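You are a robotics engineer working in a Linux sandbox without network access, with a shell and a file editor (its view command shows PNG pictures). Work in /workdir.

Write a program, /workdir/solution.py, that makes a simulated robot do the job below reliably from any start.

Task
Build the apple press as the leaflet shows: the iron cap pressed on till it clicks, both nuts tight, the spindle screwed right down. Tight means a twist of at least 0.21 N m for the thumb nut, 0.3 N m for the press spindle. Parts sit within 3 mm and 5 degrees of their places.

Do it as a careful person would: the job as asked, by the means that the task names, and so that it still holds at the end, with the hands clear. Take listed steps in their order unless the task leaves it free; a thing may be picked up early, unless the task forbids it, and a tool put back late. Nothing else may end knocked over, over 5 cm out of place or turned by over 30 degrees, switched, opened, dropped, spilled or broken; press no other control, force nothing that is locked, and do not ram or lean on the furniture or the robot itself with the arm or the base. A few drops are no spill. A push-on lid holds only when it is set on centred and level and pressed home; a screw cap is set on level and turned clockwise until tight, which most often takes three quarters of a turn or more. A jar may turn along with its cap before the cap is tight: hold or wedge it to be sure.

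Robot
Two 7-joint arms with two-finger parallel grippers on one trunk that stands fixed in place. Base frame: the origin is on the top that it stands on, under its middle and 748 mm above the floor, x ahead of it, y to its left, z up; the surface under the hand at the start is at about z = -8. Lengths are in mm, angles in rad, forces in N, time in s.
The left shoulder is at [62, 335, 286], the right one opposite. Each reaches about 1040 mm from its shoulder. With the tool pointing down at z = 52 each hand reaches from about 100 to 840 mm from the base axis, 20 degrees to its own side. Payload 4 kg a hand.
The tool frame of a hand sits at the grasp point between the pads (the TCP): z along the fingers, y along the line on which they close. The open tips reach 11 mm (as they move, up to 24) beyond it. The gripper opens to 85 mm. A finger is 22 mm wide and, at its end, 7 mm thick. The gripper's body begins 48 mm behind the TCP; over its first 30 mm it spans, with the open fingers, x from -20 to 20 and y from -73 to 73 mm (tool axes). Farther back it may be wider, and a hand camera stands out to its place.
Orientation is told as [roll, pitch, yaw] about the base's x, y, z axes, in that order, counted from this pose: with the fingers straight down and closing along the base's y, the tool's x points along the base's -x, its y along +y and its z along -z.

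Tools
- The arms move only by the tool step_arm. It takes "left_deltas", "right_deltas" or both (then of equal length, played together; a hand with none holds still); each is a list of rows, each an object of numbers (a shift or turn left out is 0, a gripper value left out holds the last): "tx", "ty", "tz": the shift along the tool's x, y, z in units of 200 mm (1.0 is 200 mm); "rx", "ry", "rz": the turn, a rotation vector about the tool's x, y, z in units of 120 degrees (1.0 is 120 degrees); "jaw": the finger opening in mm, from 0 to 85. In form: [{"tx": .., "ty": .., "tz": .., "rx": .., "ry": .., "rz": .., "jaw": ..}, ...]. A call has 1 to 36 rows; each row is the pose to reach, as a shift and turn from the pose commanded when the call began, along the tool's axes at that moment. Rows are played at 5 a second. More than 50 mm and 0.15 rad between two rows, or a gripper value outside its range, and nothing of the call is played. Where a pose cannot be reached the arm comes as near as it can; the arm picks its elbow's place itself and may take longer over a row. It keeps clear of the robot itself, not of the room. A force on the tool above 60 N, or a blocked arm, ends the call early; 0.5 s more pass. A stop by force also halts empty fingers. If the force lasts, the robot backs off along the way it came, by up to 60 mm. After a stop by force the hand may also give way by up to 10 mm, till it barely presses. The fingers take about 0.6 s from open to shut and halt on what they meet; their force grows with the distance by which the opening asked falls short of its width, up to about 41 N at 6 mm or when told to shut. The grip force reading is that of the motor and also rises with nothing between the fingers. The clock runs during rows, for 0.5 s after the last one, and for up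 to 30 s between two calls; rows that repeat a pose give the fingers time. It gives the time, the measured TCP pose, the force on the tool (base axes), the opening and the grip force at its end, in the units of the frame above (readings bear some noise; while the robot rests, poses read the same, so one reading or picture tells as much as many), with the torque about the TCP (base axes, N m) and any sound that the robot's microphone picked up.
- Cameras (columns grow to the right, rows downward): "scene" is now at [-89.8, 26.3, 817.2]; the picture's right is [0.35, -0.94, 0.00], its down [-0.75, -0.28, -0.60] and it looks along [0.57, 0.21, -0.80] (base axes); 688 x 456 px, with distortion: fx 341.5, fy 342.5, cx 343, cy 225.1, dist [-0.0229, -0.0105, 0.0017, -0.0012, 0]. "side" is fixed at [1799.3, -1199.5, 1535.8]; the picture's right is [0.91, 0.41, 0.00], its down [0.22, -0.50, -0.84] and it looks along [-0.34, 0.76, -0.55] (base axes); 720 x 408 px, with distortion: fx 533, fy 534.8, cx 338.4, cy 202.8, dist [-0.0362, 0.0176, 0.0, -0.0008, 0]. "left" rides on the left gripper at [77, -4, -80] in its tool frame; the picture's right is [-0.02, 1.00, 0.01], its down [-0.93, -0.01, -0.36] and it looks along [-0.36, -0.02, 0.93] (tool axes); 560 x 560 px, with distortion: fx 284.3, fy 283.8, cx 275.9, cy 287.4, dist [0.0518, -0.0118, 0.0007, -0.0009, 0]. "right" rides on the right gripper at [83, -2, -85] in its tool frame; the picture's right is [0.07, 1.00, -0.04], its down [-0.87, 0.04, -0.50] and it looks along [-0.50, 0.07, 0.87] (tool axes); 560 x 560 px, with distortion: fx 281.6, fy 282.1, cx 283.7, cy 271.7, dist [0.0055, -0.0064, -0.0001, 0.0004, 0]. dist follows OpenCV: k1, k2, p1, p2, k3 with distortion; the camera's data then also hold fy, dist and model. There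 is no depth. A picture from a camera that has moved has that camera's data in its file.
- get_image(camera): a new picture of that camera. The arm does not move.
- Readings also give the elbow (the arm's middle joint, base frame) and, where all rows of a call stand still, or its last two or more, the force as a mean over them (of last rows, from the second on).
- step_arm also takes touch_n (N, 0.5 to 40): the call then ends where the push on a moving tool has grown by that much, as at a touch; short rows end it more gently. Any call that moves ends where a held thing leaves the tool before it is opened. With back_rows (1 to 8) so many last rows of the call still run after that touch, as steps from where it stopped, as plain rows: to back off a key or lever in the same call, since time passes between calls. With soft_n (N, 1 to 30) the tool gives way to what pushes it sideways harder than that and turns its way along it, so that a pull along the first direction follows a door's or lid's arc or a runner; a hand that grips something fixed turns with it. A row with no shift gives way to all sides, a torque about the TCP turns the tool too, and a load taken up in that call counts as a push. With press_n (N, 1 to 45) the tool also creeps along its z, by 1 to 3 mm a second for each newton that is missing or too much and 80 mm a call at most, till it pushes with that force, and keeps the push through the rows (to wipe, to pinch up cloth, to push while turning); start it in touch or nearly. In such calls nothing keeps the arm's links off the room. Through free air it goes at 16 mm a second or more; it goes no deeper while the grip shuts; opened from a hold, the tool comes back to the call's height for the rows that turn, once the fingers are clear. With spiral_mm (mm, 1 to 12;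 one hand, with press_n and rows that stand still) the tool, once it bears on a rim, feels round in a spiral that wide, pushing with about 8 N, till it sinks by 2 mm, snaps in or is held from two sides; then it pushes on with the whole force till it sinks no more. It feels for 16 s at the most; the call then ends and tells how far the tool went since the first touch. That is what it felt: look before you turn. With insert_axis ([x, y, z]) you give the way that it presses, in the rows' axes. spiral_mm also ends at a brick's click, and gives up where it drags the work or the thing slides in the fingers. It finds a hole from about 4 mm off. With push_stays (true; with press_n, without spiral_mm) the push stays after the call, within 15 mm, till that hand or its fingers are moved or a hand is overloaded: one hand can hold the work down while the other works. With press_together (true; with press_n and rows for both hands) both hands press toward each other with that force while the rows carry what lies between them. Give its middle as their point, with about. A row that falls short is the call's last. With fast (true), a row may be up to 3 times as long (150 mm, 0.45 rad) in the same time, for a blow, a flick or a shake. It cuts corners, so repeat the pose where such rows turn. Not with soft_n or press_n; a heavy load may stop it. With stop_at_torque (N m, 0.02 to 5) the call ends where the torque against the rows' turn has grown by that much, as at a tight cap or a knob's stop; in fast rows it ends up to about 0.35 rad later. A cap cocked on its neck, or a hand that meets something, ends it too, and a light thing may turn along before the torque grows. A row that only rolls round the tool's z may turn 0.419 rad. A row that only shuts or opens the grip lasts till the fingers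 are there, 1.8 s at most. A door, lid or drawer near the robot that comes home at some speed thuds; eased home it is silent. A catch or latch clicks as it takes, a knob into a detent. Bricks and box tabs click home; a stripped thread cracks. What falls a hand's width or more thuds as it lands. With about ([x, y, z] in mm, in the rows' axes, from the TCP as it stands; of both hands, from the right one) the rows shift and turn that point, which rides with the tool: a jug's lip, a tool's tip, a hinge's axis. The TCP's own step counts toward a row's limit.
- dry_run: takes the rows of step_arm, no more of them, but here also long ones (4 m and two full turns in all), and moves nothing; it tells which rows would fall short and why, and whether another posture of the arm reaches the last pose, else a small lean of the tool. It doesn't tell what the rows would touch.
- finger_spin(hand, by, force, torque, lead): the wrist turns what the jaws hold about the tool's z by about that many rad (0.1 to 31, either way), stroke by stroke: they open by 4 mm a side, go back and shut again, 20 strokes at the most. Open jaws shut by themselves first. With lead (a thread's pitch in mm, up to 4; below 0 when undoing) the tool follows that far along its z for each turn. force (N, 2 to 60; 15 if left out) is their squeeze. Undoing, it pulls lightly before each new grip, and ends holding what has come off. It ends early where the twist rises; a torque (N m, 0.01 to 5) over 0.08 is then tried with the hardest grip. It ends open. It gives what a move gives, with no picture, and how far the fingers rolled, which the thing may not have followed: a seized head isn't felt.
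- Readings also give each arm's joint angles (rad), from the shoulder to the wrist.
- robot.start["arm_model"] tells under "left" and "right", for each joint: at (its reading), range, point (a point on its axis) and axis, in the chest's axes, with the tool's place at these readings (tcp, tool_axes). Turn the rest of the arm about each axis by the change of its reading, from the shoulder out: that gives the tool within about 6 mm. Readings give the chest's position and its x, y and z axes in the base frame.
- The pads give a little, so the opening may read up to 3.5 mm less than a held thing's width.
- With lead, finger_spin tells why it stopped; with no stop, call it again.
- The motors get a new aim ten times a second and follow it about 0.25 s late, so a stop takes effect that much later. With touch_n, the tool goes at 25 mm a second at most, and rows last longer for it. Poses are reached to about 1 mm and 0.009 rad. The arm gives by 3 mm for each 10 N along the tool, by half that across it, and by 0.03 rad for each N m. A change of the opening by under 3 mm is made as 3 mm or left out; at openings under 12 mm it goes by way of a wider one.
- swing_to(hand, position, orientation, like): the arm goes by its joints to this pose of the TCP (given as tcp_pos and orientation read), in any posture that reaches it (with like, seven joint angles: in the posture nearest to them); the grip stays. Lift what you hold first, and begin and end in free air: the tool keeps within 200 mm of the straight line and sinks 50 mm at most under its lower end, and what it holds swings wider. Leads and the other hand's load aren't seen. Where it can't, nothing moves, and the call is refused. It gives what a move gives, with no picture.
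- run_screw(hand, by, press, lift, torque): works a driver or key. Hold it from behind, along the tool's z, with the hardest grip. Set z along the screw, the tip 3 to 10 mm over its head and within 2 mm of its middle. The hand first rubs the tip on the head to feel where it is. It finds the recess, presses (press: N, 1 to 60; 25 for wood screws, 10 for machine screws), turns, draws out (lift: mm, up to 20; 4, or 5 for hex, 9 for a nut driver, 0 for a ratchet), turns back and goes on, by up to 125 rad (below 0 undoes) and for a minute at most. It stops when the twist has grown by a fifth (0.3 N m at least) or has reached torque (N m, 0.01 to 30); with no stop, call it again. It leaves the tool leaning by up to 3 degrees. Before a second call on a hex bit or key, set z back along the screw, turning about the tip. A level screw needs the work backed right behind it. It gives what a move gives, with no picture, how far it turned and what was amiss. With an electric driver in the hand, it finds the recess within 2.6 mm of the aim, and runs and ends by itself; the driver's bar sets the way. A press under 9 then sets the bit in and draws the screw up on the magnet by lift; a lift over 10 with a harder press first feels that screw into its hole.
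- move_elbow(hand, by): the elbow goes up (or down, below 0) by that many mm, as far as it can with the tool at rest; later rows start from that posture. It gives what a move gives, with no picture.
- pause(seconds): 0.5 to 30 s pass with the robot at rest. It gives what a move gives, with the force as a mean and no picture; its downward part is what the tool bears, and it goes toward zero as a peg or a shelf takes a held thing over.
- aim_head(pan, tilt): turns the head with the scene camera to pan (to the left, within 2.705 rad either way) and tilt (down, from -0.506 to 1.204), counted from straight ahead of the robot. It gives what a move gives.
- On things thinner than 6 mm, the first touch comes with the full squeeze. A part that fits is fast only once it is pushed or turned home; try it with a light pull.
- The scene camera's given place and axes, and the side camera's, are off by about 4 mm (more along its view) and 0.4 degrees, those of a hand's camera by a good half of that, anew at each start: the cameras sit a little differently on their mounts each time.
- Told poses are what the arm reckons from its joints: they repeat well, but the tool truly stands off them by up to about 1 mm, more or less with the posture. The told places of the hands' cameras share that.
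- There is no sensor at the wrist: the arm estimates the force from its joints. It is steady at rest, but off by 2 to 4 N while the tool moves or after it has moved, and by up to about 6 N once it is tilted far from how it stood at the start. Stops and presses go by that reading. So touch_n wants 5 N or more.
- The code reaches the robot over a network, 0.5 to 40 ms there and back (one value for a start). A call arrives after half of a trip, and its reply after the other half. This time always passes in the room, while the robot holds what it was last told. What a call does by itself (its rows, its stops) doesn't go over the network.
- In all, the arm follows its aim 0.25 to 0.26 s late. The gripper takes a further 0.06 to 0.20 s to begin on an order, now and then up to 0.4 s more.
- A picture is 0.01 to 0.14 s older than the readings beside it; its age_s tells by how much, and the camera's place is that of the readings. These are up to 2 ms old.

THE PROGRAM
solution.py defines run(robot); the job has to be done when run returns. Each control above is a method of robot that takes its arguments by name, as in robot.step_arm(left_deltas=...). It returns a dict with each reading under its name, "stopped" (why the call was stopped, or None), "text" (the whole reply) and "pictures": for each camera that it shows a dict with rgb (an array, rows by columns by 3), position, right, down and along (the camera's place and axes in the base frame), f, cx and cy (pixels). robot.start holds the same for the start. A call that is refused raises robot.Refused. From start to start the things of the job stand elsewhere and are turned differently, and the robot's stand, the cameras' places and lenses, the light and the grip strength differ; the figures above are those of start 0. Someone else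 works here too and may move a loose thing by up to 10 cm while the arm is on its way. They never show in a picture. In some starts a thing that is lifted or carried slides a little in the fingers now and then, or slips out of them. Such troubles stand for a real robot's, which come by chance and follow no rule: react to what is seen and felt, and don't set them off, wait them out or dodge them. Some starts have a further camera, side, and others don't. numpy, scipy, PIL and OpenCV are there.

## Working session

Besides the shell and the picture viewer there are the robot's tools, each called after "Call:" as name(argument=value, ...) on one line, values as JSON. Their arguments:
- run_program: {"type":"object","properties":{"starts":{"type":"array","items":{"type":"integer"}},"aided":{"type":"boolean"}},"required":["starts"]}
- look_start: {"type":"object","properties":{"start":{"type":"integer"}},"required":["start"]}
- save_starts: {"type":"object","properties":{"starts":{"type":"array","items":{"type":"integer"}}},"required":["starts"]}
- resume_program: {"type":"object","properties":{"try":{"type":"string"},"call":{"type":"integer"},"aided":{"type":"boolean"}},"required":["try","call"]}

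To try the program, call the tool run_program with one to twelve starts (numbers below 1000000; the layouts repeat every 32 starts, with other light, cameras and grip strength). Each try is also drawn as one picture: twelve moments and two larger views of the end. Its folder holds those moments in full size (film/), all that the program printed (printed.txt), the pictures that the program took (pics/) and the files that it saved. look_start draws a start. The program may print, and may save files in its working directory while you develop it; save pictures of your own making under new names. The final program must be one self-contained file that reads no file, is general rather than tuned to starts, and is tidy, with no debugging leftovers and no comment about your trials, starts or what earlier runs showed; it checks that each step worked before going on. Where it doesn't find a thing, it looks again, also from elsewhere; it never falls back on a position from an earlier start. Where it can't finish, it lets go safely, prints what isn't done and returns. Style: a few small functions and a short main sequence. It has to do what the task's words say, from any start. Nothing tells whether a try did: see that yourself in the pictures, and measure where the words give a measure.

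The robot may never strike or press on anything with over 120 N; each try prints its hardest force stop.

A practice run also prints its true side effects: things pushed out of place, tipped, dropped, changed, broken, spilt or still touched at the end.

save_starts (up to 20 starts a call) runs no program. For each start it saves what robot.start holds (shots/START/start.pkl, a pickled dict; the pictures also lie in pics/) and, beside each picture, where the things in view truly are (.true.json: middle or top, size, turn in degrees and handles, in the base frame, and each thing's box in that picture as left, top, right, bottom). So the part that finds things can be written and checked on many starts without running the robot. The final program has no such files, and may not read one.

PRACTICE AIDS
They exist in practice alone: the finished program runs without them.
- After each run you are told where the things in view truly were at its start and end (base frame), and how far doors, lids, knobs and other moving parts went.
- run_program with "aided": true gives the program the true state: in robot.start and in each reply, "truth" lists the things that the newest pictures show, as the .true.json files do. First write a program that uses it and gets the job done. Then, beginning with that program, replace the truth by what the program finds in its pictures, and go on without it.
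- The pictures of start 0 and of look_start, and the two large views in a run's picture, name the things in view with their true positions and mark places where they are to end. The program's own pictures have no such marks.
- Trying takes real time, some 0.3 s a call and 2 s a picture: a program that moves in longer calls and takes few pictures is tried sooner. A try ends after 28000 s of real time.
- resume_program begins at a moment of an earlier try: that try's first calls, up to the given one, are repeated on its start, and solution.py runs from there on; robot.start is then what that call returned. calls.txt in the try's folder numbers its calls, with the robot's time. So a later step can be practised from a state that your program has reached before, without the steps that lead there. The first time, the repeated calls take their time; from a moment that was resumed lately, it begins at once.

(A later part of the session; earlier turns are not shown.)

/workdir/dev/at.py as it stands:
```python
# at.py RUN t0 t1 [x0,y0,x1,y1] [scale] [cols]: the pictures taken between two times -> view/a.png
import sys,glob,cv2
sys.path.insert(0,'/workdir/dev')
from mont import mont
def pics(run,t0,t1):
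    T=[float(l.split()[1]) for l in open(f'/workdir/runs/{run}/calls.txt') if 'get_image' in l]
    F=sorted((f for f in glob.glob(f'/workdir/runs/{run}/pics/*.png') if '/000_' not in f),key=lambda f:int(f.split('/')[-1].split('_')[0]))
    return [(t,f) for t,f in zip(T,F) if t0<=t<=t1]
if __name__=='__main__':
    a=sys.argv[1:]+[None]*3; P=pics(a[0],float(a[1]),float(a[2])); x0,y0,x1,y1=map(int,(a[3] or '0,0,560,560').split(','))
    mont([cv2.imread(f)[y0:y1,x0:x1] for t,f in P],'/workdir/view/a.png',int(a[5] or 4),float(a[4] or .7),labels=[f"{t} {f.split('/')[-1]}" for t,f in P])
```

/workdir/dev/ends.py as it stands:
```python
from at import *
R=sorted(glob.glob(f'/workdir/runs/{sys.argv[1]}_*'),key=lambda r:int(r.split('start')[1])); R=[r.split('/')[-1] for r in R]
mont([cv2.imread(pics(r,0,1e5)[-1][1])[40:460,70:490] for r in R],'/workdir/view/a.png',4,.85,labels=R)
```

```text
                                                                                                                                                                                                                                                                                                                                                                                                                                                                                                                                                                                                                                                                                                                                                                                                                                                                                                                                                                                                                                                                                                                                                                                                                                                                                                                                                                                                                                                                                                                                                           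                                                                                                                                                                                                                                                                                                                                                                                                                                                                                                                                                                                                                                                                                                                                                                                                                                                      
SUMMARY [(16, 1, "the nut slipped out of the fingers')", 630.5)] [(573.0, 'heard: snap'), (630.5, 'stopped in row 4 (left hand): the held thing left ')] cpu 319 real 4528 MB 317

start 144: the program ran to its end; ended at 1369 s after 890 calls; force stops 0; side effects: none; picture: runs/035_start144/film.png
truly, at the start (base frame, mm): oak stave middle [554.0, -226.0, 60.0], turned -92.0 degrees; oak stave middle [537.0, -186.0, 60.0], turned -97.0 degrees; oak stave middle [533.0, -139.0, 60.0], turned -95.0 degrees; oak stave middle [534.0, -94.0, 60.0], turned -97.0 degrees; oak stave middle [539.0, -46.0, 60.0], turned -101.0 degrees; oak stave middle [455.0, -223.0, 60.0], turned -92.0 degrees; oak stave middle [429.0, -181.0, 60.0], turned -73.0 degrees; oak stave middle [458.0, -137.0, 60.0], turned -92.0 degrees; oak stave middle [440.0, -92.0, 60.0], turned -75.0 degrees; oak stave middle [436.0, -47.0, 60.0], turned -80.0 degrees; drain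 ring middle [666.0, 489.0, 8.0], turned 147.0 degrees; spout sieve middle [632.0, 202.0, 27.0], turned -101.0 degrees; basket hoop middle [417.0, 277.0, 14.0], turned 52.0 degrees; wooden plunger middle [364.0, 472.0, 57.0], turned 2.0 degrees; cross beam middle [653.0, -132.0, 16.0], turned 89.0 degrees; iron cap middle [696.0, 284.0, 13.0], turned -161.0 degrees
truly, at the end (base frame, mm): oak stave middle [553.0, 107.0, 86.0], turned 88.0 degrees; oak stave middle [516.0, 59.0, 86.0], turned 16.0 degrees; oak stave middle [519.0, 156.0, 86.0], turned -20.0 degrees; oak stave middle [461.0, 80.0, 86.0], turned -56.0 degrees; oak stave middle [452.0, 109.0, 86.0], turned 88.0 degrees; oak stave middle [542.0, 78.0, 86.0], turned -128.0 degrees; oak stave middle [545.0, 137.0, 86.0], turned 124.0 degrees; oak stave middle [485.0, 60.0, 86.0], turned 160.0 degrees; oak stave middle [489.0, 157.0, 86.0], turned 16.0 degrees; oak stave middle [463.0, 139.0, 86.0], turned 52.0 degrees; drain ring middle [503.0, 107.0, 37.0], turned 21.0 degrees; spout sieve middle [586.0, 105.0, 53.0], turned 88.0 degrees; basket hoop middle [504.0, 107.0, 135.0], turned 35.0 degrees; wooden plunger middle [504.0, 108.0, 96.0], turned -49.0 degrees; cross beam middle [503.0, 108.0, 180.0], turned 88.0 degrees; iron cap middle [504.0, 108.0, 148.0], turned 163.0 degrees
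                                                                                                                                                                                                                                                                                                                                                                                                                                                                                                                                                                                                                                                                                                                                                                                                                                                                                                                                                                                                                                                                                                                                                                                                                                                                                                                                                                                                                                                                                                                                                                                                                                                                                                                                                                                                                                                                                                                                                                                                                                                                                                                                                                                                                                                                                                                                                                                                                                                                                                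                                      
SUMMARY [] [(582.7, 'heard: snap')] cpu 206 real 3798 MB 241

start 149: the program ran to its end; ended at 1358 s after 890 calls; force stops 0; side effects: none; picture: runs/035_start149/film.png
truly, at the start (base frame, mm): oak stave middle [530.0, -61.0, 68.0], turned -99.0 degrees; oak stave middle [524.0, -21.0, 68.0], turned -97.0 degrees; oak stave middle [541.0, 31.0, 68.0], turned -85.0 degrees; oak stave middle [518.0, 77.0, 68.0], turned -77.0 degrees; oak stave middle [532.0, 122.0, 68.0], turned -85.0 degrees; oak stave middle [420.0, -73.0, 68.0], turned -101.0 degrees; oak stave middle [441.0, -24.0, 68.0], turned -85.0 degrees; oak stave middle [437.0, 21.0, 68.0], turned -85.0 degrees; oak stave middle [433.0, 67.0, 68.0], turned -85.0 degrees; oak stave middle [429.0, 112.0, 68.0], turned -85.0 degrees; drain ring middle [582.0, 593.0, 15.0], turned -121.0 degrees; spout sieve middle [585.0, 405.0, 32.0], turned 84.0 degrees; basket hoop middle [378.0, 459.0, 19.0], turned -1.0 degrees; wooden plunger middle [283.0, 655.0, 69.0], turned -53.0 degrees; cross beam middle [659.0, -29.0, 22.0], turned -142.0 degrees; iron cap middle [630.0, 491.0, 18.0], turned -136.0 degrees
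truly, at the end (base frame, mm): oak stave middle [498.0, 258.0, 96.0], turned -121.0 degrees; oak stave middle [492.0, 320.0, 96.0], turned 132.0 degrees; oak stave middle [464.0, 337.0, 96.0], turned -13.0 degrees; oak stave middle [411.0, 249.0, 96.0], turned -49.0 degrees; oak stave middle [406.0, 312.0, 96.0], turned 59.0 degrees; oak stave middle [505.0, 289.0, 96.0], turned -85.0 degrees; oak stave middle [473.0, 236.0, 96.0], turned 23.0 degrees; oak stave middle [440.0, 233.0, 96.0], turned -12.0 degrees; oak stave middle [431.0, 334.0, 96.0], turned 23.0 degrees; oak stave middle [399.0, 280.0, 96.0], turned 95.0 degrees; drain ring middle [454.0, 284.0, 43.0], turned -122.0 degrees; spout sieve middle [539.0, 293.0, 60.0], turned 95.0 degrees; basket hoop middle [452.0, 285.0, 147.0], turned -13.0 degrees; wooden plunger middle [453.0, 284.0, 105.0], turned -90.0 degrees; cross beam middle [452.0, 285.0, 194.0], turned -85.0 degrees; iron cap middle [453.0, 284.0, 162.0], turned -5.0 degrees
                                                                                                                                                                                                                                                                                                                                                                                                                                                                                                                                                                                                                                                                                                                                                                                                                                                                                                                                                                                                                                                                                                                                                                                                                                                                                                                                                                                                                                   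                                                                                                                                                                                                                                                                                                                                                                                                                                                                                                                                                                                                                                                                                                                                                                                                                                                                                                                                                                                                                                                                                                   
SUMMARY [] [(579.9, 'heard: snap')] cpu 207 real 3937 MB 242

start 157: the program ran to its end; ended at 1469 s after 910 calls; force stops 0; side effects: none; picture: runs/035_start157/film.png
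truly, at the start (base frame, mm): oak stave middle [770.0, -252.0, 66.0], turned -50.0 degrees; oak stave middle [745.0, -191.0, 66.0], turned -61.0 degrees; oak stave middle [711.0, -181.0, 66.0], turned -50.0 degrees; oak stave middle [671.0, -169.0, 66.0], turned -49.0 degrees; oak stave middle [639.0, -131.0, 66.0], turned -45.0 degrees; oak stave middle [667.0, -330.0, 66.0], turned -51.0 degrees; oak stave middle [660.0, -284.0, 66.0], turned 132.0 degrees; oak stave middle [630.0, -249.0, 66.0], turned -50.0 degrees; oak stave middle [583.0, -226.0, 66.0], turned -59.0 degrees; oak stave middle [554.0, -192.0, 66.0], turned -66.0 degrees; drain ring middle [473.0, 262.0, 13.0], turned 159.0 degrees; spout sieve middle [524.0, 161.0, 31.0], turned -66.0 degrees; basket hoop middle [329.0, 103.0, 17.0], turned -40.0 degrees; wooden plunger middle [176.0, 274.0, 62.0], turned -167.0 degrees; cross beam middle [799.0, -177.0, 20.0], turned 126.0 degrees; iron cap middle [422.0, 337.0, 16.0], turned -151.0 degrees
truly, at the end (base frame, mm): oak stave middle [534.0, 12.0, 94.0], turned -50.0 degrees; oak stave middle [538.0, -50.0, 94.0], turned -122.0 degrees; oak stave middle [472.0, 28.0, 94.0], turned -158.0 degrees; oak stave middle [447.0, 7.0, 94.0], turned 58.0 degrees; oak stave middle [439.0, -25.0, 94.0], turned -86.0 degrees; oak stave middle [546.0, -18.0, 94.0], turned 94.0 degrees; oak stave middle [506.0, 31.0, 94.0], turned 166.0 degrees; oak stave middle [513.0, -72.0, 94.0], turned 22.0 degrees; oak stave middle [480.0, -74.0, 94.0], turned -14.0 degrees; oak stave middle [451.0, -57.0, 94.0], turned 129.0 degrees; drain ring middle [493.0, -23.0, 41.0], turned 159.0 degrees; spout sieve middle [560.0, 35.0, 59.0], turned 130.0 degrees; basket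 hoop middle [493.0, -22.0, 146.0], turned 101.0 degrees; wooden plunger middle [494.0, -22.0, 104.0], turned 13.0 degrees; cross beam middle [493.0, -22.0, 194.0], turned 130.0 degrees; iron cap middle [494.0, -22.0, 160.0], turned -132.0 degrees
                                                                                                                                                                                                                                                                                                                                                                                                                                                                                                                                                                                                                                                                                                                                                                                                                                                                                                                                                                                                                                                                                                                                                                                                                                                                                                                                                                                                                                                                                                                                                                                                                                                                                                                                                                                                                                                                                                                                                                                                                                                                                                                                                                                                                                        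                                                                                                                                                                                                                                                                                              
SUMMARY [] [(599.9, 'heard: snap')] cpu 215 real 4186 MB 241

start 159: the program ran to its end; ended at 1478 s after 912 calls; force stops 0; side effects: none; picture: runs/035_start159/film.png
truly, at the start (base frame, mm): oak stave middle [581.0, -179.0, 57.0], turned -100.0 degrees; oak stave middle [568.0, -137.0, 57.0], turned -95.0 degrees; oak stave middle [552.0, -96.0, 57.0], turned -105.0 degrees; oak stave middle [575.0, -50.0, 57.0], turned -95.0 degrees; oak stave middle [579.0, -6.0, 57.0], turned -95.0 degrees; oak stave middle [446.0, -191.0, 57.0], turned -90.0 degrees; oak stave middle [468.0, -129.0, 57.0], turned -95.0 degrees; oak stave middle [472.0, -85.0, 57.0], turned -95.0 degrees; oak stave middle [475.0, -41.0, 57.0], turned -95.0 degrees; oak stave middle [479.0, 3.0, 57.0], turned -95.0 degrees; drain ring middle [673.0, 338.0, 6.0], turned -169.0 degrees; spout sieve middle [667.0, 263.0, 23.0], turned -102.0 degrees; basket hoop middle [519.0, 348.0, 10.0], turned 107.0 degrees; wooden plunger middle [436.0, 552.0, 58.0], turned -88.0 degrees; cross beam middle [656.0, -186.0, 13.0], turned -60.0 degrees; iron cap middle [716.0, 469.0, 9.0], turned 105.0 degrees
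truly, at the end (base frame, mm): oak stave middle [570.0, 128.0, 84.0], turned -131.0 degrees; oak stave middle [574.0, 189.0, 84.0], turned 121.0 degrees; oak stave middle [550.0, 210.0, 84.0], turned -23.0 degrees; oak stave middle [519.0, 213.0, 84.0], turned -167.0 degrees; oak stave middle [492.0, 196.0, 84.0], turned -131.0 degrees; oak stave middle [582.0, 158.0, 84.0], turned -95.0 degrees; oak stave middle [542.0, 112.0, 84.0], turned 13.0 degrees; oak stave middle [510.0, 115.0, 84.0], turned -23.0 degrees; oak stave middle [486.0, 136.0, 84.0], turned -59.0 degrees; oak stave middle [479.0, 167.0, 84.0], turned 85.0 degrees; drain ring middle [531.0, 161.0, 33.0], turned -115.0 degrees; spout sieve middle [614.0, 154.0, 50.0], turned 85.0 degrees; basket hoop middle [531.0, 162.0, 134.0], turned -23.0 degrees; wooden plunger middle [532.0, 162.0, 94.0], turned 128.0 degrees; cross beam middle [530.0, 162.0, 179.0], turned 85.0 degrees; iron cap middle [532.0, 162.0, 147.0], turned 107.0 degrees
                                                                                                                                                                                                                                                                                                                                                                                                                                                                                                                                                                                                                                                                                                                                                                                                                                                                                                                                                                                                                                                                                                                                                                                                                                                                                                                                                                                                                                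                                                                                                                                                                                                                                                                                                                                                                                                                                                                                                                                                                                                                                                                                                                                                                                                                                                                                                                                                                                 
SUMMARY [(14, 1, "the cap slipped out of the fingers')", 589.7)] [(589.7, 'stopped in row 5 (left hand): the held thing left '), (695.2, 'heard: snap')] cpu 218 real 3853 MB 276
```

```bash
cd /workdir; grep 'built\|Not done\|tight at' runs/035_*/printed.txt | cut -c1-200; cd dev; python3 ends.py 035
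```

```text
runs/035_start127/printed.txt:13 2 5 -11 -2 17 7 -1 -14 -14 5 5 -8 6 -13 -6 11 -6 -2 6 11 0 -7 -11 -9 -7 7 6 22 -7 14 21 26 39 21^ 23^ 32^ 22^ 27^ 40^ 35^ 28^ 19^ 14^ 7^ 9^ 3^ 0^ 7^ 3^ 20^ 16^ 24^ 25 
runs/035_start127/printed.txt:16 12 24 37 33 26 5 12 -0 10 7 8 11 3 1 4 2 18 9 3 9 13 19 -7 -14 -5 -2 1 12 16 -1 23 21 10 26 19 9 4 6 12 8 10 3 -2 6 2 7 27 15 29 40^ 37^ 29^ 29^ 34^ 37^ 34^ The nut is
runs/035_start127/printed.txt:5 -2 -10 2 3 -10 21 23^ 15^ 14^ 47^ 44^ 51^ 49^ 59^ The spindle is tight at 0.53 N m.
runs/035_start127/printed.txt:The press is built.
runs/035_start133/printed.txt:-8 -11 7 8 6 -6 4 2 -3^ 49^ 30^ 41^ 32^ 24^ 9^ 15^ 5^ -3^ 8^ -0^ 12^ 17^ 8^ 4^ 2^ -2^ 14^ 24^ 26 38^ 45^ 23^ 38^ 30^ 22^ 14^ -1^ -3^ 11^ 8^ 9^ 19^ 14^ 6^ 18^ 13^ 21 16^ 1
runs/035_start133/printed.txt:-3 4 -10 -15 -5 5 7 3 1 1 -11 2 -7 5 27 29 20 21 4 20 21^ 25^ 23^ 15^ 16^ 8^ 3^ -5 -11 -2 28 23 15 20 10 28 18^ 15^ 19^ 7^ 23^ 15^ 6 1 -2 6 14 29 36 47 39 45 The nut is t
runs/035_start133/printed.txt:29 25 29 34 13 24^ 8^ 12^ 29^ 30^ 41^ 44^ 51^ 51^ 53^ 59^ The spindle is tight at 0.54 N m.
runs/035_start133/printed.txt:The press is built.
runs/035_start134/printed.txt:-11 4 10 -7 1 -6 10 -4 0 -10 2 11 10 -4 16 13 -8 -1 0 19 11 32 36 28 17 10^ 15^ 18^ 29^ 23^ 11^ 24^ 19^ 5^ -3^ 14^ 10^ -5 14 12 15^ 38^ 35^ 27^ 17^ 32^ 7^ 5^ 12^ 20^ 13^ 
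runs/035_start134/printed.txt:5 -2 -3 12 5 1 1 4 1 5 12 14 11 12 2 3 2 12 8 8 15 15^ 4^ 4 5 28^ 38^ 35^ 26^ 36^ 22^ 14^ 27^ 20^ 9^ 24^ 13^ 16^ 14^ 13^ 5^ -1^ 13^ 29 23^ 14^ 20^ 16^ 19^ 17^ 12^ 18^ 25^
runs/035_start134/printed.txt:4 10 6 17 23 17 13 30 47 48^ 50^ 41^ 45^ 48^ The spindle is tight at 0.48 N m.
runs/035_start134/printed.txt:The press is built.
runs/035_start135/printed.txt:-9 3 -6 5 3 -12 2 2 0 -1 -17 8 -15 2 -20 17 10 -2 -10 1 0 2 7 1 11 -2 -5 22 12 34^ 52^ 34^ 39^ 45^ The nut is tight at 0.42 N m.
runs/035_start135/printed.txt:8 -5 11 -6 9 1 8 29 1 0 9 10 5 13 4 15 -6 10 6 -1 4 2 5 -4 -15 22 16 25 30 38 49 45 The nut is tight at 0.44 N m.
runs/035_start135/printed.txt:11 -9 10 3 -12 11 2 -5 5 14 1 22 23^ 29^ 13^ 30^ 28^ 46^ 39^ 35^ 33^ 39^ 40^ 30^ 54^ 51^ 63^ The spindle is tight at 0.56 N m.
runs/035_start135/printed.txt:The press is built.
runs/035_start136/printed.txt:Not done: sieve, ring, stave, hoop, plunger, cap, beam, nut, spindle (the sieve is no longer where it was).
runs/035_start137/printed.txt:14 9 8 -2 1 2 15 16 12 9 13 15 17 3 1 -4 20 4 5 13 2 1 -5 10 31 26 19 35 33 32^ 26^ 46^ 47^ The nut is tight at 0.39 N m.
runs/035_start137/printed.txt:5 8 9 12 20 13 27 20 23 23 25 19 20 16 14 18 15 16 15 15 8 5 5 7 9 -1 4 6 7 11 8 12 8 10 6 10 10 11 13 15 11 13 17 17 12 11 10 11 17 14 18 15 7 17 19 15 14 15 13 8 10 16 
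runs/035_start137/printed.txt:11 11 7 15 16 4 11 22 6 9 12 17 25 21 22 28 35 37 35 29 18 29 32 43 48 39 41 43 50 53 The spindle is tight at 0.49 N m.
runs/035_start137/printed.txt:The press is built.
runs/035_start142/printed.txt:12 7 -2 14 14 -3 6 2 10 0 5 3 -4 20 7 0 -2 17 13 13 13 5 11 11 13 2 22 38^ 28^ 33^ 29^ 50^ 55^ The nut is tight at 0.45 N m.
runs/035_start142/printed.txt:-13 -3 1 9 -2 -0 7 -14 2 -8 4 1 -3 6 2 -8 -1 2 13 13 10 6 26^ 35^ 34^ 18^ 34^ 22^ 17^ 26^ 23^ 13^ 8^ 10^ 1^ -0^ 7^ -1^ 9^ 9^ 24 31^ 27^ 25^ 21^ 16^ 23^ 17^ 15^ 6^ 22^ 16^
runs/035_start142/printed.txt:11 16 12 13 15 4 0 -2 4 4 12 9 4 22 25 23 33 19 23^ 24^ 24^ 20^ 28^ 35^ 37^ 43^ 54^ 51^ 51^ 57^ The spindle is tight at 0.53 N m.
runs/035_start142/printed.txt:The press is built.
runs/035_start143/printed.txt:-3 -1 0 8 -2 8 1 1 -6 4 -7 7 0 4 -3 5 3 7 8 3 -3 11 15 26^ 21^ 31^ 31^ 29^ 32^ 16^ 19^ 19^ 12^ 21^ 17^ 15^ 4^ 12^ 6^ 6^ 3^ 2^ 20 15^ 28^ 21^ 18^ 19^ 26^ 26^ 15^ 15^ 13^ 1
runs/035_start143/printed.txt:8 15 -9 4 -1 19 7 12 4 3 -1 3 6 3 12 2 8 9 15 21 27 36^ 34^ 28^ 23^ 20^ 14^ 16^ 32^ 17^ 12^ 13^ 8^ 9^ 3^ 5^ -10^ 2^ -3^ 20^ 26 30^ 20^ 27^ 21^ 21^ 8^ 13^ 18^ 6^ 11^ 14^ 1
runs/035_start143/printed.txt:11 9 6 7 7 10 16 11 5 12 5 2 13 6 8 8 15 22 12 9 27^ 38^ 36^ 48^ 49^ 50^ 43^ 51^ The spindle is tight at 0.49 N m.
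runs/035_start143/printed.txt:The press is built.
runs/035_start144/printed.txt:9 10 1 1 2 4 5 9 18 18 29 26 32 33 32 30^ 29^ 32^ 30^ 20^ 18^ 18^ 12^ 13^ 9^ 11^ 4 8 18 29 38 38^ The nut is tight at 0.35 N m.
runs/035_start144/printed.txt:8 6 -4 -6 2 4 6 14 14 26 28 30 38 32^ 34^ 36^ 38^ The nut is tight at 0.36 N m.
runs/035_start144/printed.txt:4 13 9 11 14 7 3 9 1 2 9 21 13 23 32 32 28 24 27 31 37 36 37 40 45 46^ 49^ 49^ 55^ The spindle is tight at 0.51 N m.
runs/035_start144/printed.txt:The press is built.
runs/035_start149/printed.txt:15 -5 3 12 15 8 17 15 8 1 9 14 7 12 9 2 10 18 18 12 14 19 18 12 6 9 2 -15 -20 -4 24 16 25^ 16^ 16^ 23^ 24^ 21^ 15^ 10^ 6^ 13^ 7^ 1^ 3^ -1^ 0^ 8 21^ 20^ 16^ 12^ 18^ 23^ 20
runs/035_start149/printed.txt:12 -3 5 4 3 11 20 14 19 21 20 19 22 23 26 24 20 20 21 16 19 20 17 12 9 10 10 12 8 10 12 15 15 16 3 9 5 4 12 19 23 18 14 20 9 2 1 2 1 -2 -4 -7 -10 -11 -5 -10 -9 -10 -8 4 5
runs/035_start149/printed.txt:5 -3 7 7 12 -9 9 20 33 31 25 24 28 31 31 26 35^ 46^ 53^ 54^ 55^ The spindle is tight at 0.54 N m.
runs/035_start149/printed.txt:The press is built.
runs/035_start157/printed.txt:14 22 22 25 24 20 19 15 10 15 13 15 17 13 14 13 15 13 11 11 6 -2 -0 1 8 5 7 12 5 14 10 10 -2 13 22 24 16 16 21 23 11 12 10 5 7 2 9 19 15 11 17 16 14 20 17 18 20 20 25 18 
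runs/035_start157/printed.txt:-0 1 5 -6 -3 -8 -5 6 -14 -27 -8 4 -11 -15 -10 -2 -4 -11 26 27 21 8 -2^ 14^ 34^ 29^ 37^ 32^ 2^ 8^ 15^ 2^ 10^ 26^ 18^ 20^ 12^ 8^ 9^ 7^ 11 28 36^ 36^ 35^ 23^ 15^ 22^ 27^ 32^
runs/035_start157/printed.txt:12 -5 4 10 9 9 22 38 33 39 36 23 18 27 34 27 23 33 43 27 44 32^ 44^ 46^ 59^ The spindle is tight at 0.50 N m.
runs/035_start157/printed.txt:The press is built.
runs/035_start159/printed.txt:3 14 5 9 7 -2 5 7 8 -0 5 -0 -3 -2 10 8 6 14 14 13 6 6 12 11 13 15 -3 4 7 11 8 4 17 6 10 10 2 2 28 26 26 23 23 12 17 23 21 29 31 37 41 30 44 48 The nut is tight at 0.40 N 
runs/035_start159/printed.txt:3 5 11 1 -9 10 5 6 8 9 -4 3 5 -9 8 8 14 15 -1 -10 4 10 -2 12 3 3 15 10 -3 11 -2 7 3 -3 -6 3 7 2 4 9 9 8 12 31 33^ 41^ 29^ 36^ 24^ 56^ The nut is tight at 0.39 N m.
runs/035_start159/printed.txt:15 11 5 -1 5 10 22 25^ 30^ 25^ 31^ 29^ 24^ 41^ 46^ 44^ 49^ 59^ 57^ The spindle is tight at 0.55 N m.
runs/035_start159/printed.txt:The press is built.
```

```bash
cd /workdir; cut -c1-260 runs/035_start136/printed.txt | head -150; ls runs/035_start136
```

```text
       press spotted 0.8
       seen z 4.3
       press [558.63 219.16   3.79   0.     0.    -4.41] 0.973 [-1.47 -0.96  1.59  0.01  0.25  0.3 ] [-0.02 -4.41 -2.07 -0.17  0.15  0.05] (0.82, 5258) (0.83, 3742)
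       found hoop 0.74 0.8 [464. 457.  16.] [0. 0. 1.] next 0.13
       found beam 0.67 0.8 [692. -72.  14.] [0. 0. 1.] next 0
       found ring 0.75 0.8 [714. 511.   8.] [0. 0. 1.] next 0.09
       found plunger 0.53 0.73 [529. 608.  30.] [ 0. -0.  1.] next 0
       found stave 0.51 0.77 [497. -77.  60.] [-0. -0.  1.] next 0.27
       found cap 0.47 0.8 [695. 593.  11.] [0. 0. 1.] next 0.14
       found nut 0.53 0.8 [686. 118.  10.] [0. 0. 1.] next 0.46
       found nut 0.46 0.8 [723. 208.  10.] [ 0. -0.  1.] next 0.15
       found spindle 0.67 0.8 [646. 529.  66.] [0. 0. 1.] next 0.27
       found sieve 0.54 0.8 [707. 321.  25.] [-0. -0.  1.] next 0.18
   [survey1]
== sieve left 0 0 0.0 True
       pregrasp [ 0.13 -0.49  0.01  0.16 -0.02  0.2 ] (0.73, 87)
 159.9 at [-0.82 -0.16 -0.44  0.21  0.2   0.29] f [-1.5 -1.1 -0.8] t [ 0.2  -0.19  0.01] o 20.8 0.0 []
 160.9 shut 3.9 [-0.72 -0.16 -0.14  0.24  0.07 -0.23] f [-1.5 -0.8 -0.4] t [ 0.18 -0.2   0.  ] o 4.0 29.4 []
  ** 165.8 heard: thud
  ** 165.8 stopped in row 12 (left hand): the held thing left the tool; the commanded pose is now the measured one
!! MISHAP 0 1 Failed('the sieve slipped out of the fingers') 165.8 ['heard: thud', 'stopped in row 12 (left hand): the held thing left the tool; the commanded pose is now the measured one']
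Looking again, as the sieve slipped out of the fingers.
       elbow 16 16
       in seat? [-0.29 -0.24  0.86  0.14 -0.07  1.91] 0.13
       gone sieve 0.13 [712.72 323.47  25.26]
       found sieve 0.46 0.8 [655. 307.   6.] [0. 1. 0.] next 0
   [survey2]
       studied [655. 307.   6.] [-0. -1. -0.] 0.56
== sieve left 0 90 4.9 False
       pregrasp [-0.09  0.    0.52 -0.15  0.15  0.  ] (0.72, 68)
 318.9 at [ 0.96 -0.23 -0.17  0.28 -0.38  0.38] f [-2.3 -1.4 -1.1] t [ 0.31 -0.35 -0.03] o 49.1 0.1 []
 320.5 shut 32.1 [ 0.16 -0.53  0.13  0.28 -0.38  0.15] f [-1.6 -1.  -0.8] t [ 0.2  -0.24 -0.03] o 31.9 32.7 []
       hold [ 1.29 -0.31 -0.24  0.03 -1.01 -0.09] 0.72
       host [-0.51  0.04 -0.4   0.   -0.06  0.  ] (0.49, 165)
       down [-0.3  -0.81  0.59 -0.48  0.27  0.21] [-4.1  0.8  5. ]
       studied [ 436. -123.    6.] [-0. -1. -0.] 0.61
== sieve right 45 45 8.4 True
       pregrasp [ 0.34  0.04  1.53 -0.01 -0.21 -0.  ] (0.1, 67)
!! MISHAP 0 2 Failed('the sieve is no longer where it was') 379.2 []
Looking again, as the sieve is no longer where it was.
       in seat? [ 0.12 -0.14 -0.82 -0.52  0.3   1.13] 0.22
       gone sieve 0.65 [ 436.42 -122.92    5.8 ]
       found sieve 0.43 0.73 [ 436. -112.    6.] [-0. -1. -0.] next 0
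   [survey3]
       studied [ 436. -109.    6.] [ 0. -1.  0.] 0.31
== sieve left 15 105 5.9 False
       pregrasp [-0.03 -0.01 -1.23  0.    0.54 -0.01] (0.42, 67)
 542.5 at [-0.59  0.26  0.64 -0.23 -0.25 -0.08] f [-1.  -0.3 -0.6] t [ 0.13 -0.13 -0.04] o 49.1 0.0 []
 543.8 shut 32.1 [-0.49  0.36  0.74 -0.34 -0.31 -0.09] f [-1.1 -0.2 -0.4] t [ 0.12 -0.13 -0.04] o 31.9 32.3 []
       hold [ 0.02 -0.42  0.17  0.01 -0.92 -0.16] 0.5
       host [-0.04  0.05 -0.53 -0.    0.04 -0.  ] (0.46, 123)
       down [-0.39 -0.45  0.67 -0.16  0.14 -0.21] [-1.5  0.   2.9]
       studied [ 437. -120.    6.] [-0. -1. -0.] 0.31
== sieve right 45 45 8.4 True
       pregrasp [-0.58  0.01  0.25  0.02  0.93 -0.01] (0.09, 68)
!! MISHAP 0 3 Failed('the sieve is no longer where it was') 604.4 []
Looking again, as the sieve is no longer where it was.
       in seat? [ 0.3   0.07  0.99 -0.23  0.27  1.95] 0.2
       gone sieve 0.46 [ 436.05 -118.61    5.73]
       found sieve 0.68 0.67 [ 436. -108.    6.] [-0. -1.  0.] next 0
   [survey4]
       studied [ 437. -109.    6.] [ 0. -1. -0.] 0.55
!! MISHAP 0 4 Failed('the sieve cannot be gripped where it lies') 721.2 []
Looking again, as the sieve cannot be gripped where it lies.
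       in seat? [-0.36 -0.28  0.29  0.58  0.15  0.41] 0.13
       gone sieve 0.67 [ 436.32 -108.05    5.73]
       found sieve 0.67 0.54 [ 436. -108.    6.] [0. 1. 0.] next 0.39
   [survey5]
       studied [ 437. -109.    6.] [-0.  1. -0.] 0.52
== sieve left 0 90 5.2 False
       pregrasp [ 0.34 -0.02  0.35 -0.05  0.14 -0.01] (0.72, 67)
 887.3 at [-0.06 -0.26 -0.62  0.06 -0.11  0.03] f [-1.8 -0.7 -0.7] t [ 0.27 -0.22  0.11] o 48.7 0.0 []
 888.8 shut 32.1 [-0.36 -0.36  0.18 -0.05 -0.22  0.03] f [-1.3 -0.9 -1. ] t [ 0.29 -0.18  0.12] o 31.9 32.6 []
  ** 894.7 heard: thud
  ** 894.7 stopped in row 18 (left hand): the held thing left the tool; the commanded pose is now the measured one
!! MISHAP 0 5 Failed('the sieve slipped out of the fingers') 894.7 ['heard: thud', 'stopped in row 18 (left hand): the held thing left the tool; the commanded pose is now the measured one']
Looking again, as the sieve slipped out of the fingers.
       in seat? [-0.07 -0.34  0.56  0.5  -0.38 -0.59] 0.13
       gone stave 0.39 [490.92 -77.45  59.98]
       gone sieve 0.32 [ 430.78 -107.77    5.67]
       found sieve 0.59 0.73 [ 425. -103.    6.] [ 0. -1. -0.] next 0
       found stave 0.58 0.77 [494. -77.  60.] [-0.   -0.05  1.  ] next 0
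   [survey6]
       studied [ 426. -103.    6.] [-0.  1.  0.] 0.66
== sieve left 15 105 5.9 False
       pregrasp [ 0.31  0.01 -0.15 -0.01 -0.11 -0.01] (0.72, 68)
1051.9 at [-0.19  0.58 -0.01  0.15  0.42  0.11] f [-1.9  0.2 -0.5] t [ 0.13 -0.31  0.06] o 49.1 0.0 []
1053.5 shut 32.1 [ 0.41  0.08 -0.01  0.15  0.36 -0.  ] f [-1.5 -0.4  0.1] t [ 0.15 -0.24  0.04] o 31.9 33.0 []
       hold [-0.   -0.18 -0.08  0.01  0.82  0.07] 0.82
       host [ 0.62  0.08 -0.27  0.    0.04  0.  ] (0.53, 45)
       down [-0.13  0.02  0.81 -0.14 -0.44  0.25] [-1.1  0.6  3.3]
       studied [ 435. -123.    6.] [ 0.  1. -0.] 0.56
== sieve right 45 45 8.4 True
       pregrasp [-0.31  0.01 -0.99 -0.02 -0.36  0.  ] (0.09, 67)
!! MISHAP 0 6 Failed('the sieve is no longer where it was') 1117.8 []
Not done: sieve, ring, stave, hoop, plunger, cap, beam, nut, spindle (the sieve is no longer where it was).
                                                                                                                                                                                                                                                                    
SUMMARY [(0, 1, "the sieve slipped out of the fingers')", 165.8), (0, 2, "the sieve is no longer where it was')", 379.2), (0, 3, "the sieve is no longer where it was')", 604.4), (0, 4, 'the sieve cannot be gripped where it lie', 721.2), (0, 5, "the sieve slipp
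calls.txt
film
film.png
pics
printed.txt
solution.py
survey.pkl
survey2.pkl
survey3.pkl
survey4.pkl
survey5.pkl
survey6.pkl
```

View /workdir/view/a.png

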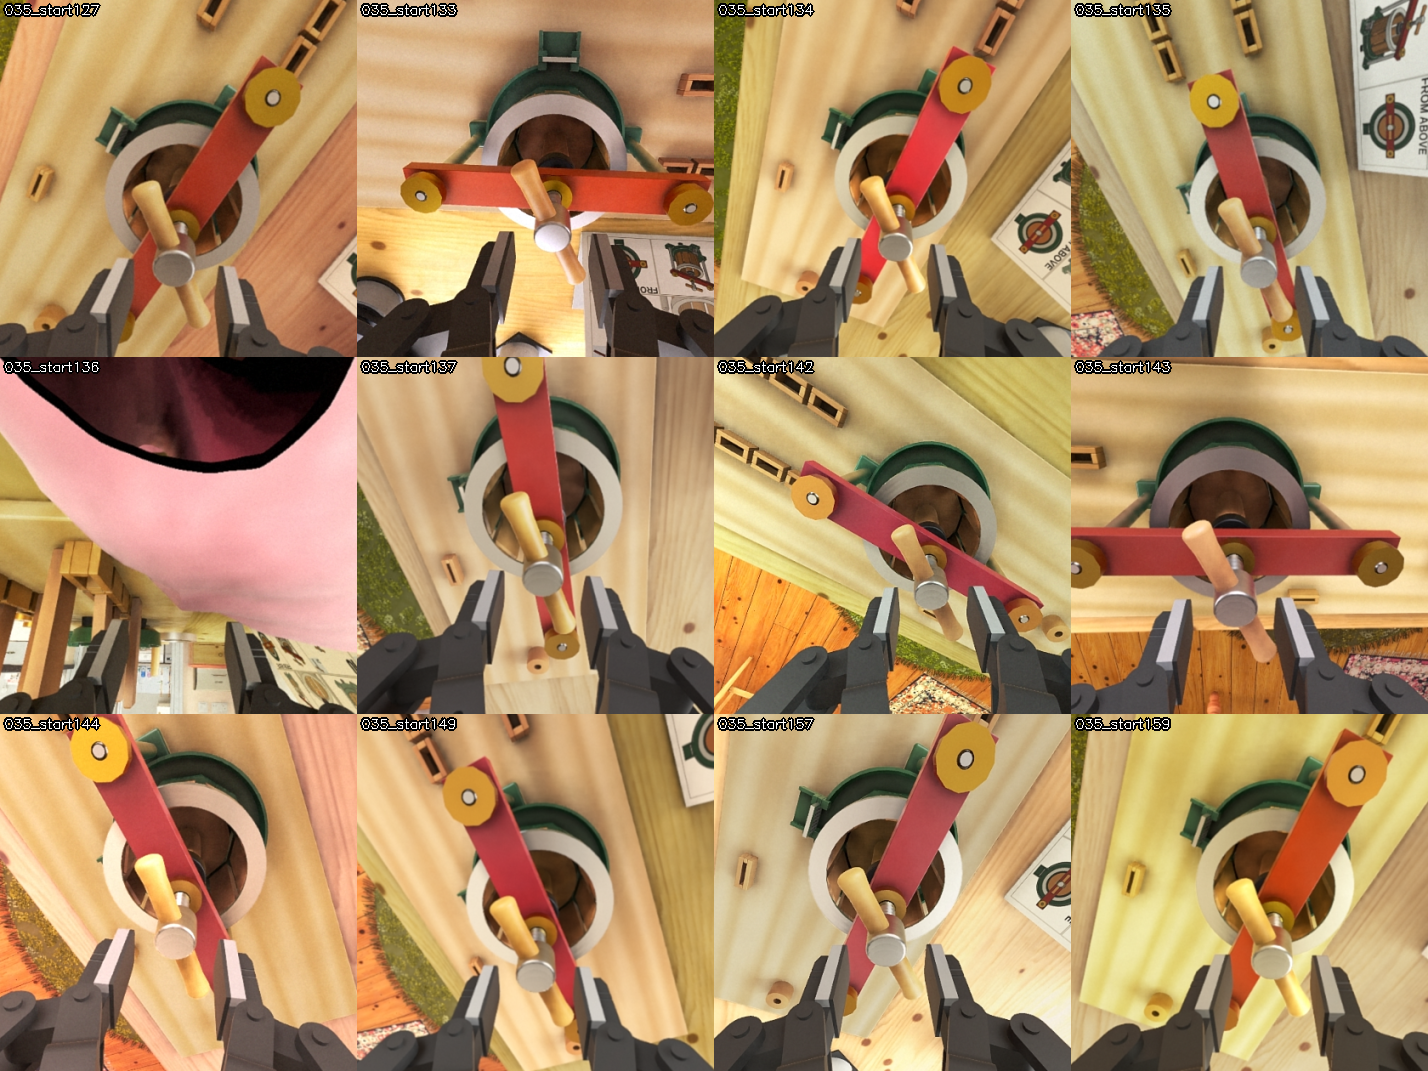

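```bash
cd /workdir; cat src/g_main.py; cat src/f1_planning.py
```

```text
# ---------------------------------------------------------------- the job

def leaflet(bench):
    """The parts and their seats, in the leaflet's order."""
    across = turn(Z * PI / 2)
    sockets = [bench.press @ turn(Z * k * PI / 5) @ shift(SOCKET * bench.size, 0, FLOOR * bench.size) @ across
               for k in (5, 4, 6, 3, 7, 2, 8, 1, 9, 0)]
    peg = bench.spot(z=144)
    if plunger := bench.part_in("plunger", bench.spot(z=37)):
        peg[:2, 3] = carry(plunger.pose, 110 * Z)[:2]
    return [("sieve", Seat(bench.spot(GROOVE, 0, FLOOR) @ across, 20)),
            ("ring", Seat(bench.spot(z=FLOOR), 20)),
            *(("stave", Seat(socket, 20)) for socket in sockets),
            ("hoop", Seat(bench.spot(z=129), 14, 10)),
            ("plunger", Seat(bench.spot(z=37), 110)),
            ("cap", Seat(peg, 10, 3)),
            ("beam", Seat(bench.spot(z=SHOULDER) @ across, 28)),
            *(("nut", Seat(bench.spot(0, y, 188), 6, 3.5)) for y in (POST, -POST)),
            ("spindle", Seat(bench.spot(z=158.6), 15, 6))]


def place_of(bench, number):
    return leaflet(bench)[number][1].pose


def choices(bench, kind):
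    """The loose parts of this kind, the handiest first.  One that has fallen into the press has to go first."""
    parts = [part for part in bench.parts if part.kind == kind and not part.built_in]
    if not parts:
        raise Failed(f"no loose {kind} is to be seen")
    for part in parts:
        if not part.studied and (kind == "spindle" or part.pose[2, 2] < 0.97):
            study(bench, part)
    parts.sort(key=lambda part: (abs(part.pose[2, 2]) < 0.97, bench.off_press(part.middle())))
    return [part for part in parts if bench.off_press(part.middle()) < 90] or parts


def bring(bench, kind, seat):
    """Sets a loose part into the seat and returns it.  If it needs another grip, it is put down on the way."""
    parts = choices(bench, kind)
    for _ in range(5):
        move, last = next_move(bench, parts, seat)
        print("==", kind, move.arm.side, round(slant(move.part.pose @ move.grip.pose) / DEG), round(slant(move.grip.pose) / DEG), round(move.grip.cost, 1), last)
        pick_up(bench, move)
        place = put(bench, move.seat)
        release(bench.arm)
        if last:
            bench.move_press(place @ inv(move.seat.pose) @ bench.press)
            return move.part
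        study(bench, move.part)
    raise Failed(f"the {kind} cannot be brought to its place")


def build_in(bench, number):
    kind, seat = leaflet(bench)[number]
    part = bench.part_in(kind, seat.pose) or bring(bench, kind, seat._replace(pose=mouth(kind, seat.pose)))
    if kind in THREADS:
        screw_down(bench, part, place_of(bench, number))
    if kind == "cap":
        click_on(bench, part)
    confirm(bench, part, place_of(bench, number))


def let_go(bench):
    """Puts what the hand still carries back, or else down where it is, and draws the open hand away."""
    arm = bench.arm
    with suppress(Failed):
        if arm.held:
            put(bench, Seat(arm.held.pose, 30, 8))
            return release(arm)
    with suppress(Failed):
        if arm.held:
            arm.lift(min(bench.press[2, 3] + 30 - arm.pose[2, 3], 0), 5, touch_n=8)
            return release(arm)
    arm.set_jaw(arm.opening + 8)
    arm.slide(hover(arm.pose), 12)


def look_again(bench, number, attempt):
    """Surveys the press, the step's seat and the board anew; every other time from different places."""
    near, far = bench.circle_press(), bench.look_round(attempt % 2 * carry(turn(Z * 1.2 * attempt), (50, 0, 30)))
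    bench.move_press(followed(bench.assembly().at(inv(bench.press)), bench.press, near + far, 0.45))
    bench.board = followed(FIXTURES.at(np.eye(4), bench.size), bench.board, near + far, 0.3, bench.assembly())
    kind, seat = leaflet(bench)[number]
    take_stock(bench, near + far, kind, find_in_seat(bench, kind, seat.pose, near))


def do_step(bench, number):
    """Does one step of the leaflet.  After a mishap it frees the hand, looks again and tries anew."""
    for arm in bench.arms:
        arm.heard_click = False
    for attempt in itertools.count(1):
        bench.wary = attempt > 1
        try:
            if attempt > 1:
                look_again(bench, number, attempt)
            return build_in(bench, number)
        except Failed as mishap:
            print("!! MISHAP", number, attempt, repr(mishap), bench.arm.reply["time_s"], extra(bench.arm.reply))
            let_go(bench)
            if attempt == 6:
                raise
            print(f"Looking again, as {mishap}.")


def run(robot):
    bench = Bench(robot)
    try:
        survey(bench)
        for number in range(len(leaflet(bench))):
            do_step(bench, number)
        print("The press is built.")
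    except Failed as mishap:
        built = [part.kind for part in bench.parts if part.built_in]
        print(f"Not done: {', '.join(kind for kind in COUNTS if built.count(kind) < COUNTS[kind])} ({mishap}).")
    with suppress(Failed):
        bench.park(bench.arm)
# ---------------------------------------------------------------- planning

# A part begins to engage at the height lead over its seat, and may stop as far as slack over it when it is let down.
Seat = namedtuple("Seat", "pose lead slack", defaults=[2.5])
Move = namedtuple("Move", "part arm grip seat")
LIFT, ABOVE = 32, 12


def slant(pose):
    return np.arccos(np.clip(-pose[2, 2], -1, 1))


def hover(tool):
    """Where the hand waits before a grip and goes after it: above, or behind if it lies too flat for that."""
    return shift(z=45) @ tool if slant(tool) < 0.9 else tool @ shift(z=-45)


def way_out(bench, part, pose):
    """The shift that draws the part out from under the press, so that it can be lifted."""
    away, press = unit((part.middle(pose) - bench.press[:3, 3]) * (1, 1, 0)), PRESS.at(bench.press, bench.size)
    for length in range(0, 130, 15):
        if all(gap(part.shape.at(shift(*length * away + z * Z) @ pose), press) > -1 for z in (10, 20, LIFT)):
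            return length * away * 1.2
    return 0 * away


class Planner:
    """Chooses the arm and the grip with which to move a part."""

    def __init__(self, bench, part):
        self.bench, self.part, self.known = bench, part, {}
        self.things, self.ground = join(bench.surroundings(), bench.things(part)), bench.ground()

    def trouble(self, arm, grip, pose):
        """How cramped, far off and hard to see the grip on the part at this pose is."""
        tool, hand = pose @ grip.pose, hand_shape(grip.width).at(pose @ grip.pose)
        leeway = min(arm.leeway(arm.stance(p)) for p in (tool, hover(tool), shift(z=45) @ tool))
        if leeway <= 0 or gap(join(hand, hand_shape(grip.free).at(tool)), self.ground, 3) < 0.4:
            return np.inf
        if (clear := arm.clearance(tool, hand_shape(grip.free), self.things)) <= 0:
            return np.inf
        hidden = join(hand, self.things).hides(carry(pose, self.part.shape.edges[::4, :3]), (tool @ arm.mount)[:3, 3])
        failures = sum(used is arm and norm(between(tool, other) * np.repeat([1, 40], 3)) < 15
                       for used, other in self.bench.tried)
        return 10 / (leeway + 15) + 3 / (clear + 1.5) + hidden.mean() + 0.5 * failures ** 2

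    def cost(self, arm, grip, pose):
        tool = pose @ grip.pose
        if slant(tool) > 1.6:
            return np.inf
        key = arm, grip.width, *tool.round(2).ravel()
            self.known[key] = self.trouble(arm, grip, pose)

    def is_possible(self, start, move):
        """Whether the hand fits round the part, sees it over the seat, and can come and go at both ends of the move."""
        (part, arm, grip, seat), room = move, join(self.things, self.ground)
        lifted = shift(*way_out(self.bench, part, start)[:2], LIFT) @ start
        ready = shift(z=seat.lead + ABOVE) @ seat.pose
        hidden = self.things.hides(carry(ready, part.shape.edges[:, :3]), (ready @ grip.pose @ arm.mount)[:3, 3])
        empty, loaded = hand_shape(grip.free), join(hand_shape(grip.width), part.shape.at(inv(grip.pose)))
        ends = ((hover(start @ grip.pose), empty), (lifted @ grip.pose, loaded),
                (ready @ grip.pose, loaded), (hover(seat.pose @ grip.pose), empty))
        return hidden.mean() < 0.4 and gap(hand_shape(grip.width + 3).at(grip.pose), part.shape, 3) > 0.5 and all(
            arm.reaches(pose) and arm.clearance(pose, body, room) > -2 and arm.way_up(pose, 330, body, room)
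            for pose, body in ends)

    def best(self, start, seats):
        """The best way to take the part from start to one of the seats in one grip, if there is any."""
        bench, part = self.bench, self.part
        headings = FACES if part.kind in OBLONG and part.kind not in THREADS else ROUND
        seats = [seat._replace(pose=seat.pose @ turn(Z * heading)) for seat in seats for heading in headings]
        ups, options = np.array([start[2, :3], *(seat.pose[2, :3] for seat in seats)]), grips(part.kind, bench.size)
        slants = np.arccos(np.clip(-np.array([grip.pose[:3, 2] for grip in options]) @ ups.T, -1, 1))
        awkward = slants[:, 0] + slants[:, 1:].min(1, initial=np.inf) + [grip.cost for grip in options]
        least, best = np.inf, None
        for k, arm in itertools.product(np.argsort(awkward), bench.arms):
            total = awkward[k] + 0.25 * (arm is not bench.arm)
            if total < least and (total := total + self.cost(arm, options[k], start)) < least:
                totals = [total + self.cost(arm, options[k], seat.pose) for seat in seats]
                for n in np.argsort(totals)[:3]:
                    move = Move(part, arm, options[k], seats[n])
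                    if totals[n] < least and self.is_possible(start, move):
                        least, best = totals[n], move
        return best


def free_spots(bench, part, count):
    """Clear spots on the board with room for the part, as near as can be to where both arms reach."""
    grid = plane_grid(bench.on_board(34), (130, 350), 15).reshape(-1, 3)
    things = bench.things(part)
    room = np.min([things.distance(grid + Z * z) for z in (5, 30)], 0)
    need = min(norm(np.ptp(part.shape.edges[:, :3], axis=0)) / 2 + 12, 0.8 * room.max())
    spots = []
    for point in sorted(grid[room > need], key=lambda point: norm(point - 520 * X)):
        if all(norm(point - other) > 90 for other in spots):
            spots.append(point)
    return [shift(*point) for point in spots[:count]]


def stations(bench, part, rotvec):
    """The seats in which the part, turned so, can be put down to take it anew."""
    if part.kind in HOLDERS and not any(rotvec):
        seats = [Seat(shift(z=3) @ pose, 2 * HOLDERS[part.kind][0].half[0, 2], 6) for pose in bench.holders(part.kind)]
    else:
        headings = ROUND[::2] if any(rotvec) else ROUND[:10:2] if part.kind in OBLONG else [0]
        seats = [Seat(spot @ turn(Z * heading) @ resting(part.shape, rotvec), 0, 6)
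                 for spot in free_spots(bench, part, 3) for heading in headings]
    return [seat for seat in seats if bench.has_room(part, seat.pose, 8)]


def next_move(bench, parts, seat):
    """The move that brings one of the parts to the seat or nearer to it, and whether it is the last."""
    goals, rests, planners = [seat], RESTS[parts[0].kind], [Planner(bench, part) for part in parts]
    for stops in range(len(rests) + 1):
        if stops:
            onward = (s for s in stations(bench, parts[0], rests[stops - 1]) if planners[0].best(s.pose, goals))
            goals = goals + list(itertools.islice(onward, 10))
        for planner, part in zip(planners, parts):
            starts = (part.pose, part.end_for_end(part.pose)) if part.kind in REVERSIBLE else [part.pose]
            for start in sorted(starts, key=lambda pose: -pose[2, 2]):
                if move := planner.best(start, goals):
                    part.pose = start
                    return move, stops == 0
    bench.doubt(*parts)
    raise Failed(f"the {parts[0].kind} cannot be gripped where it lies")
```

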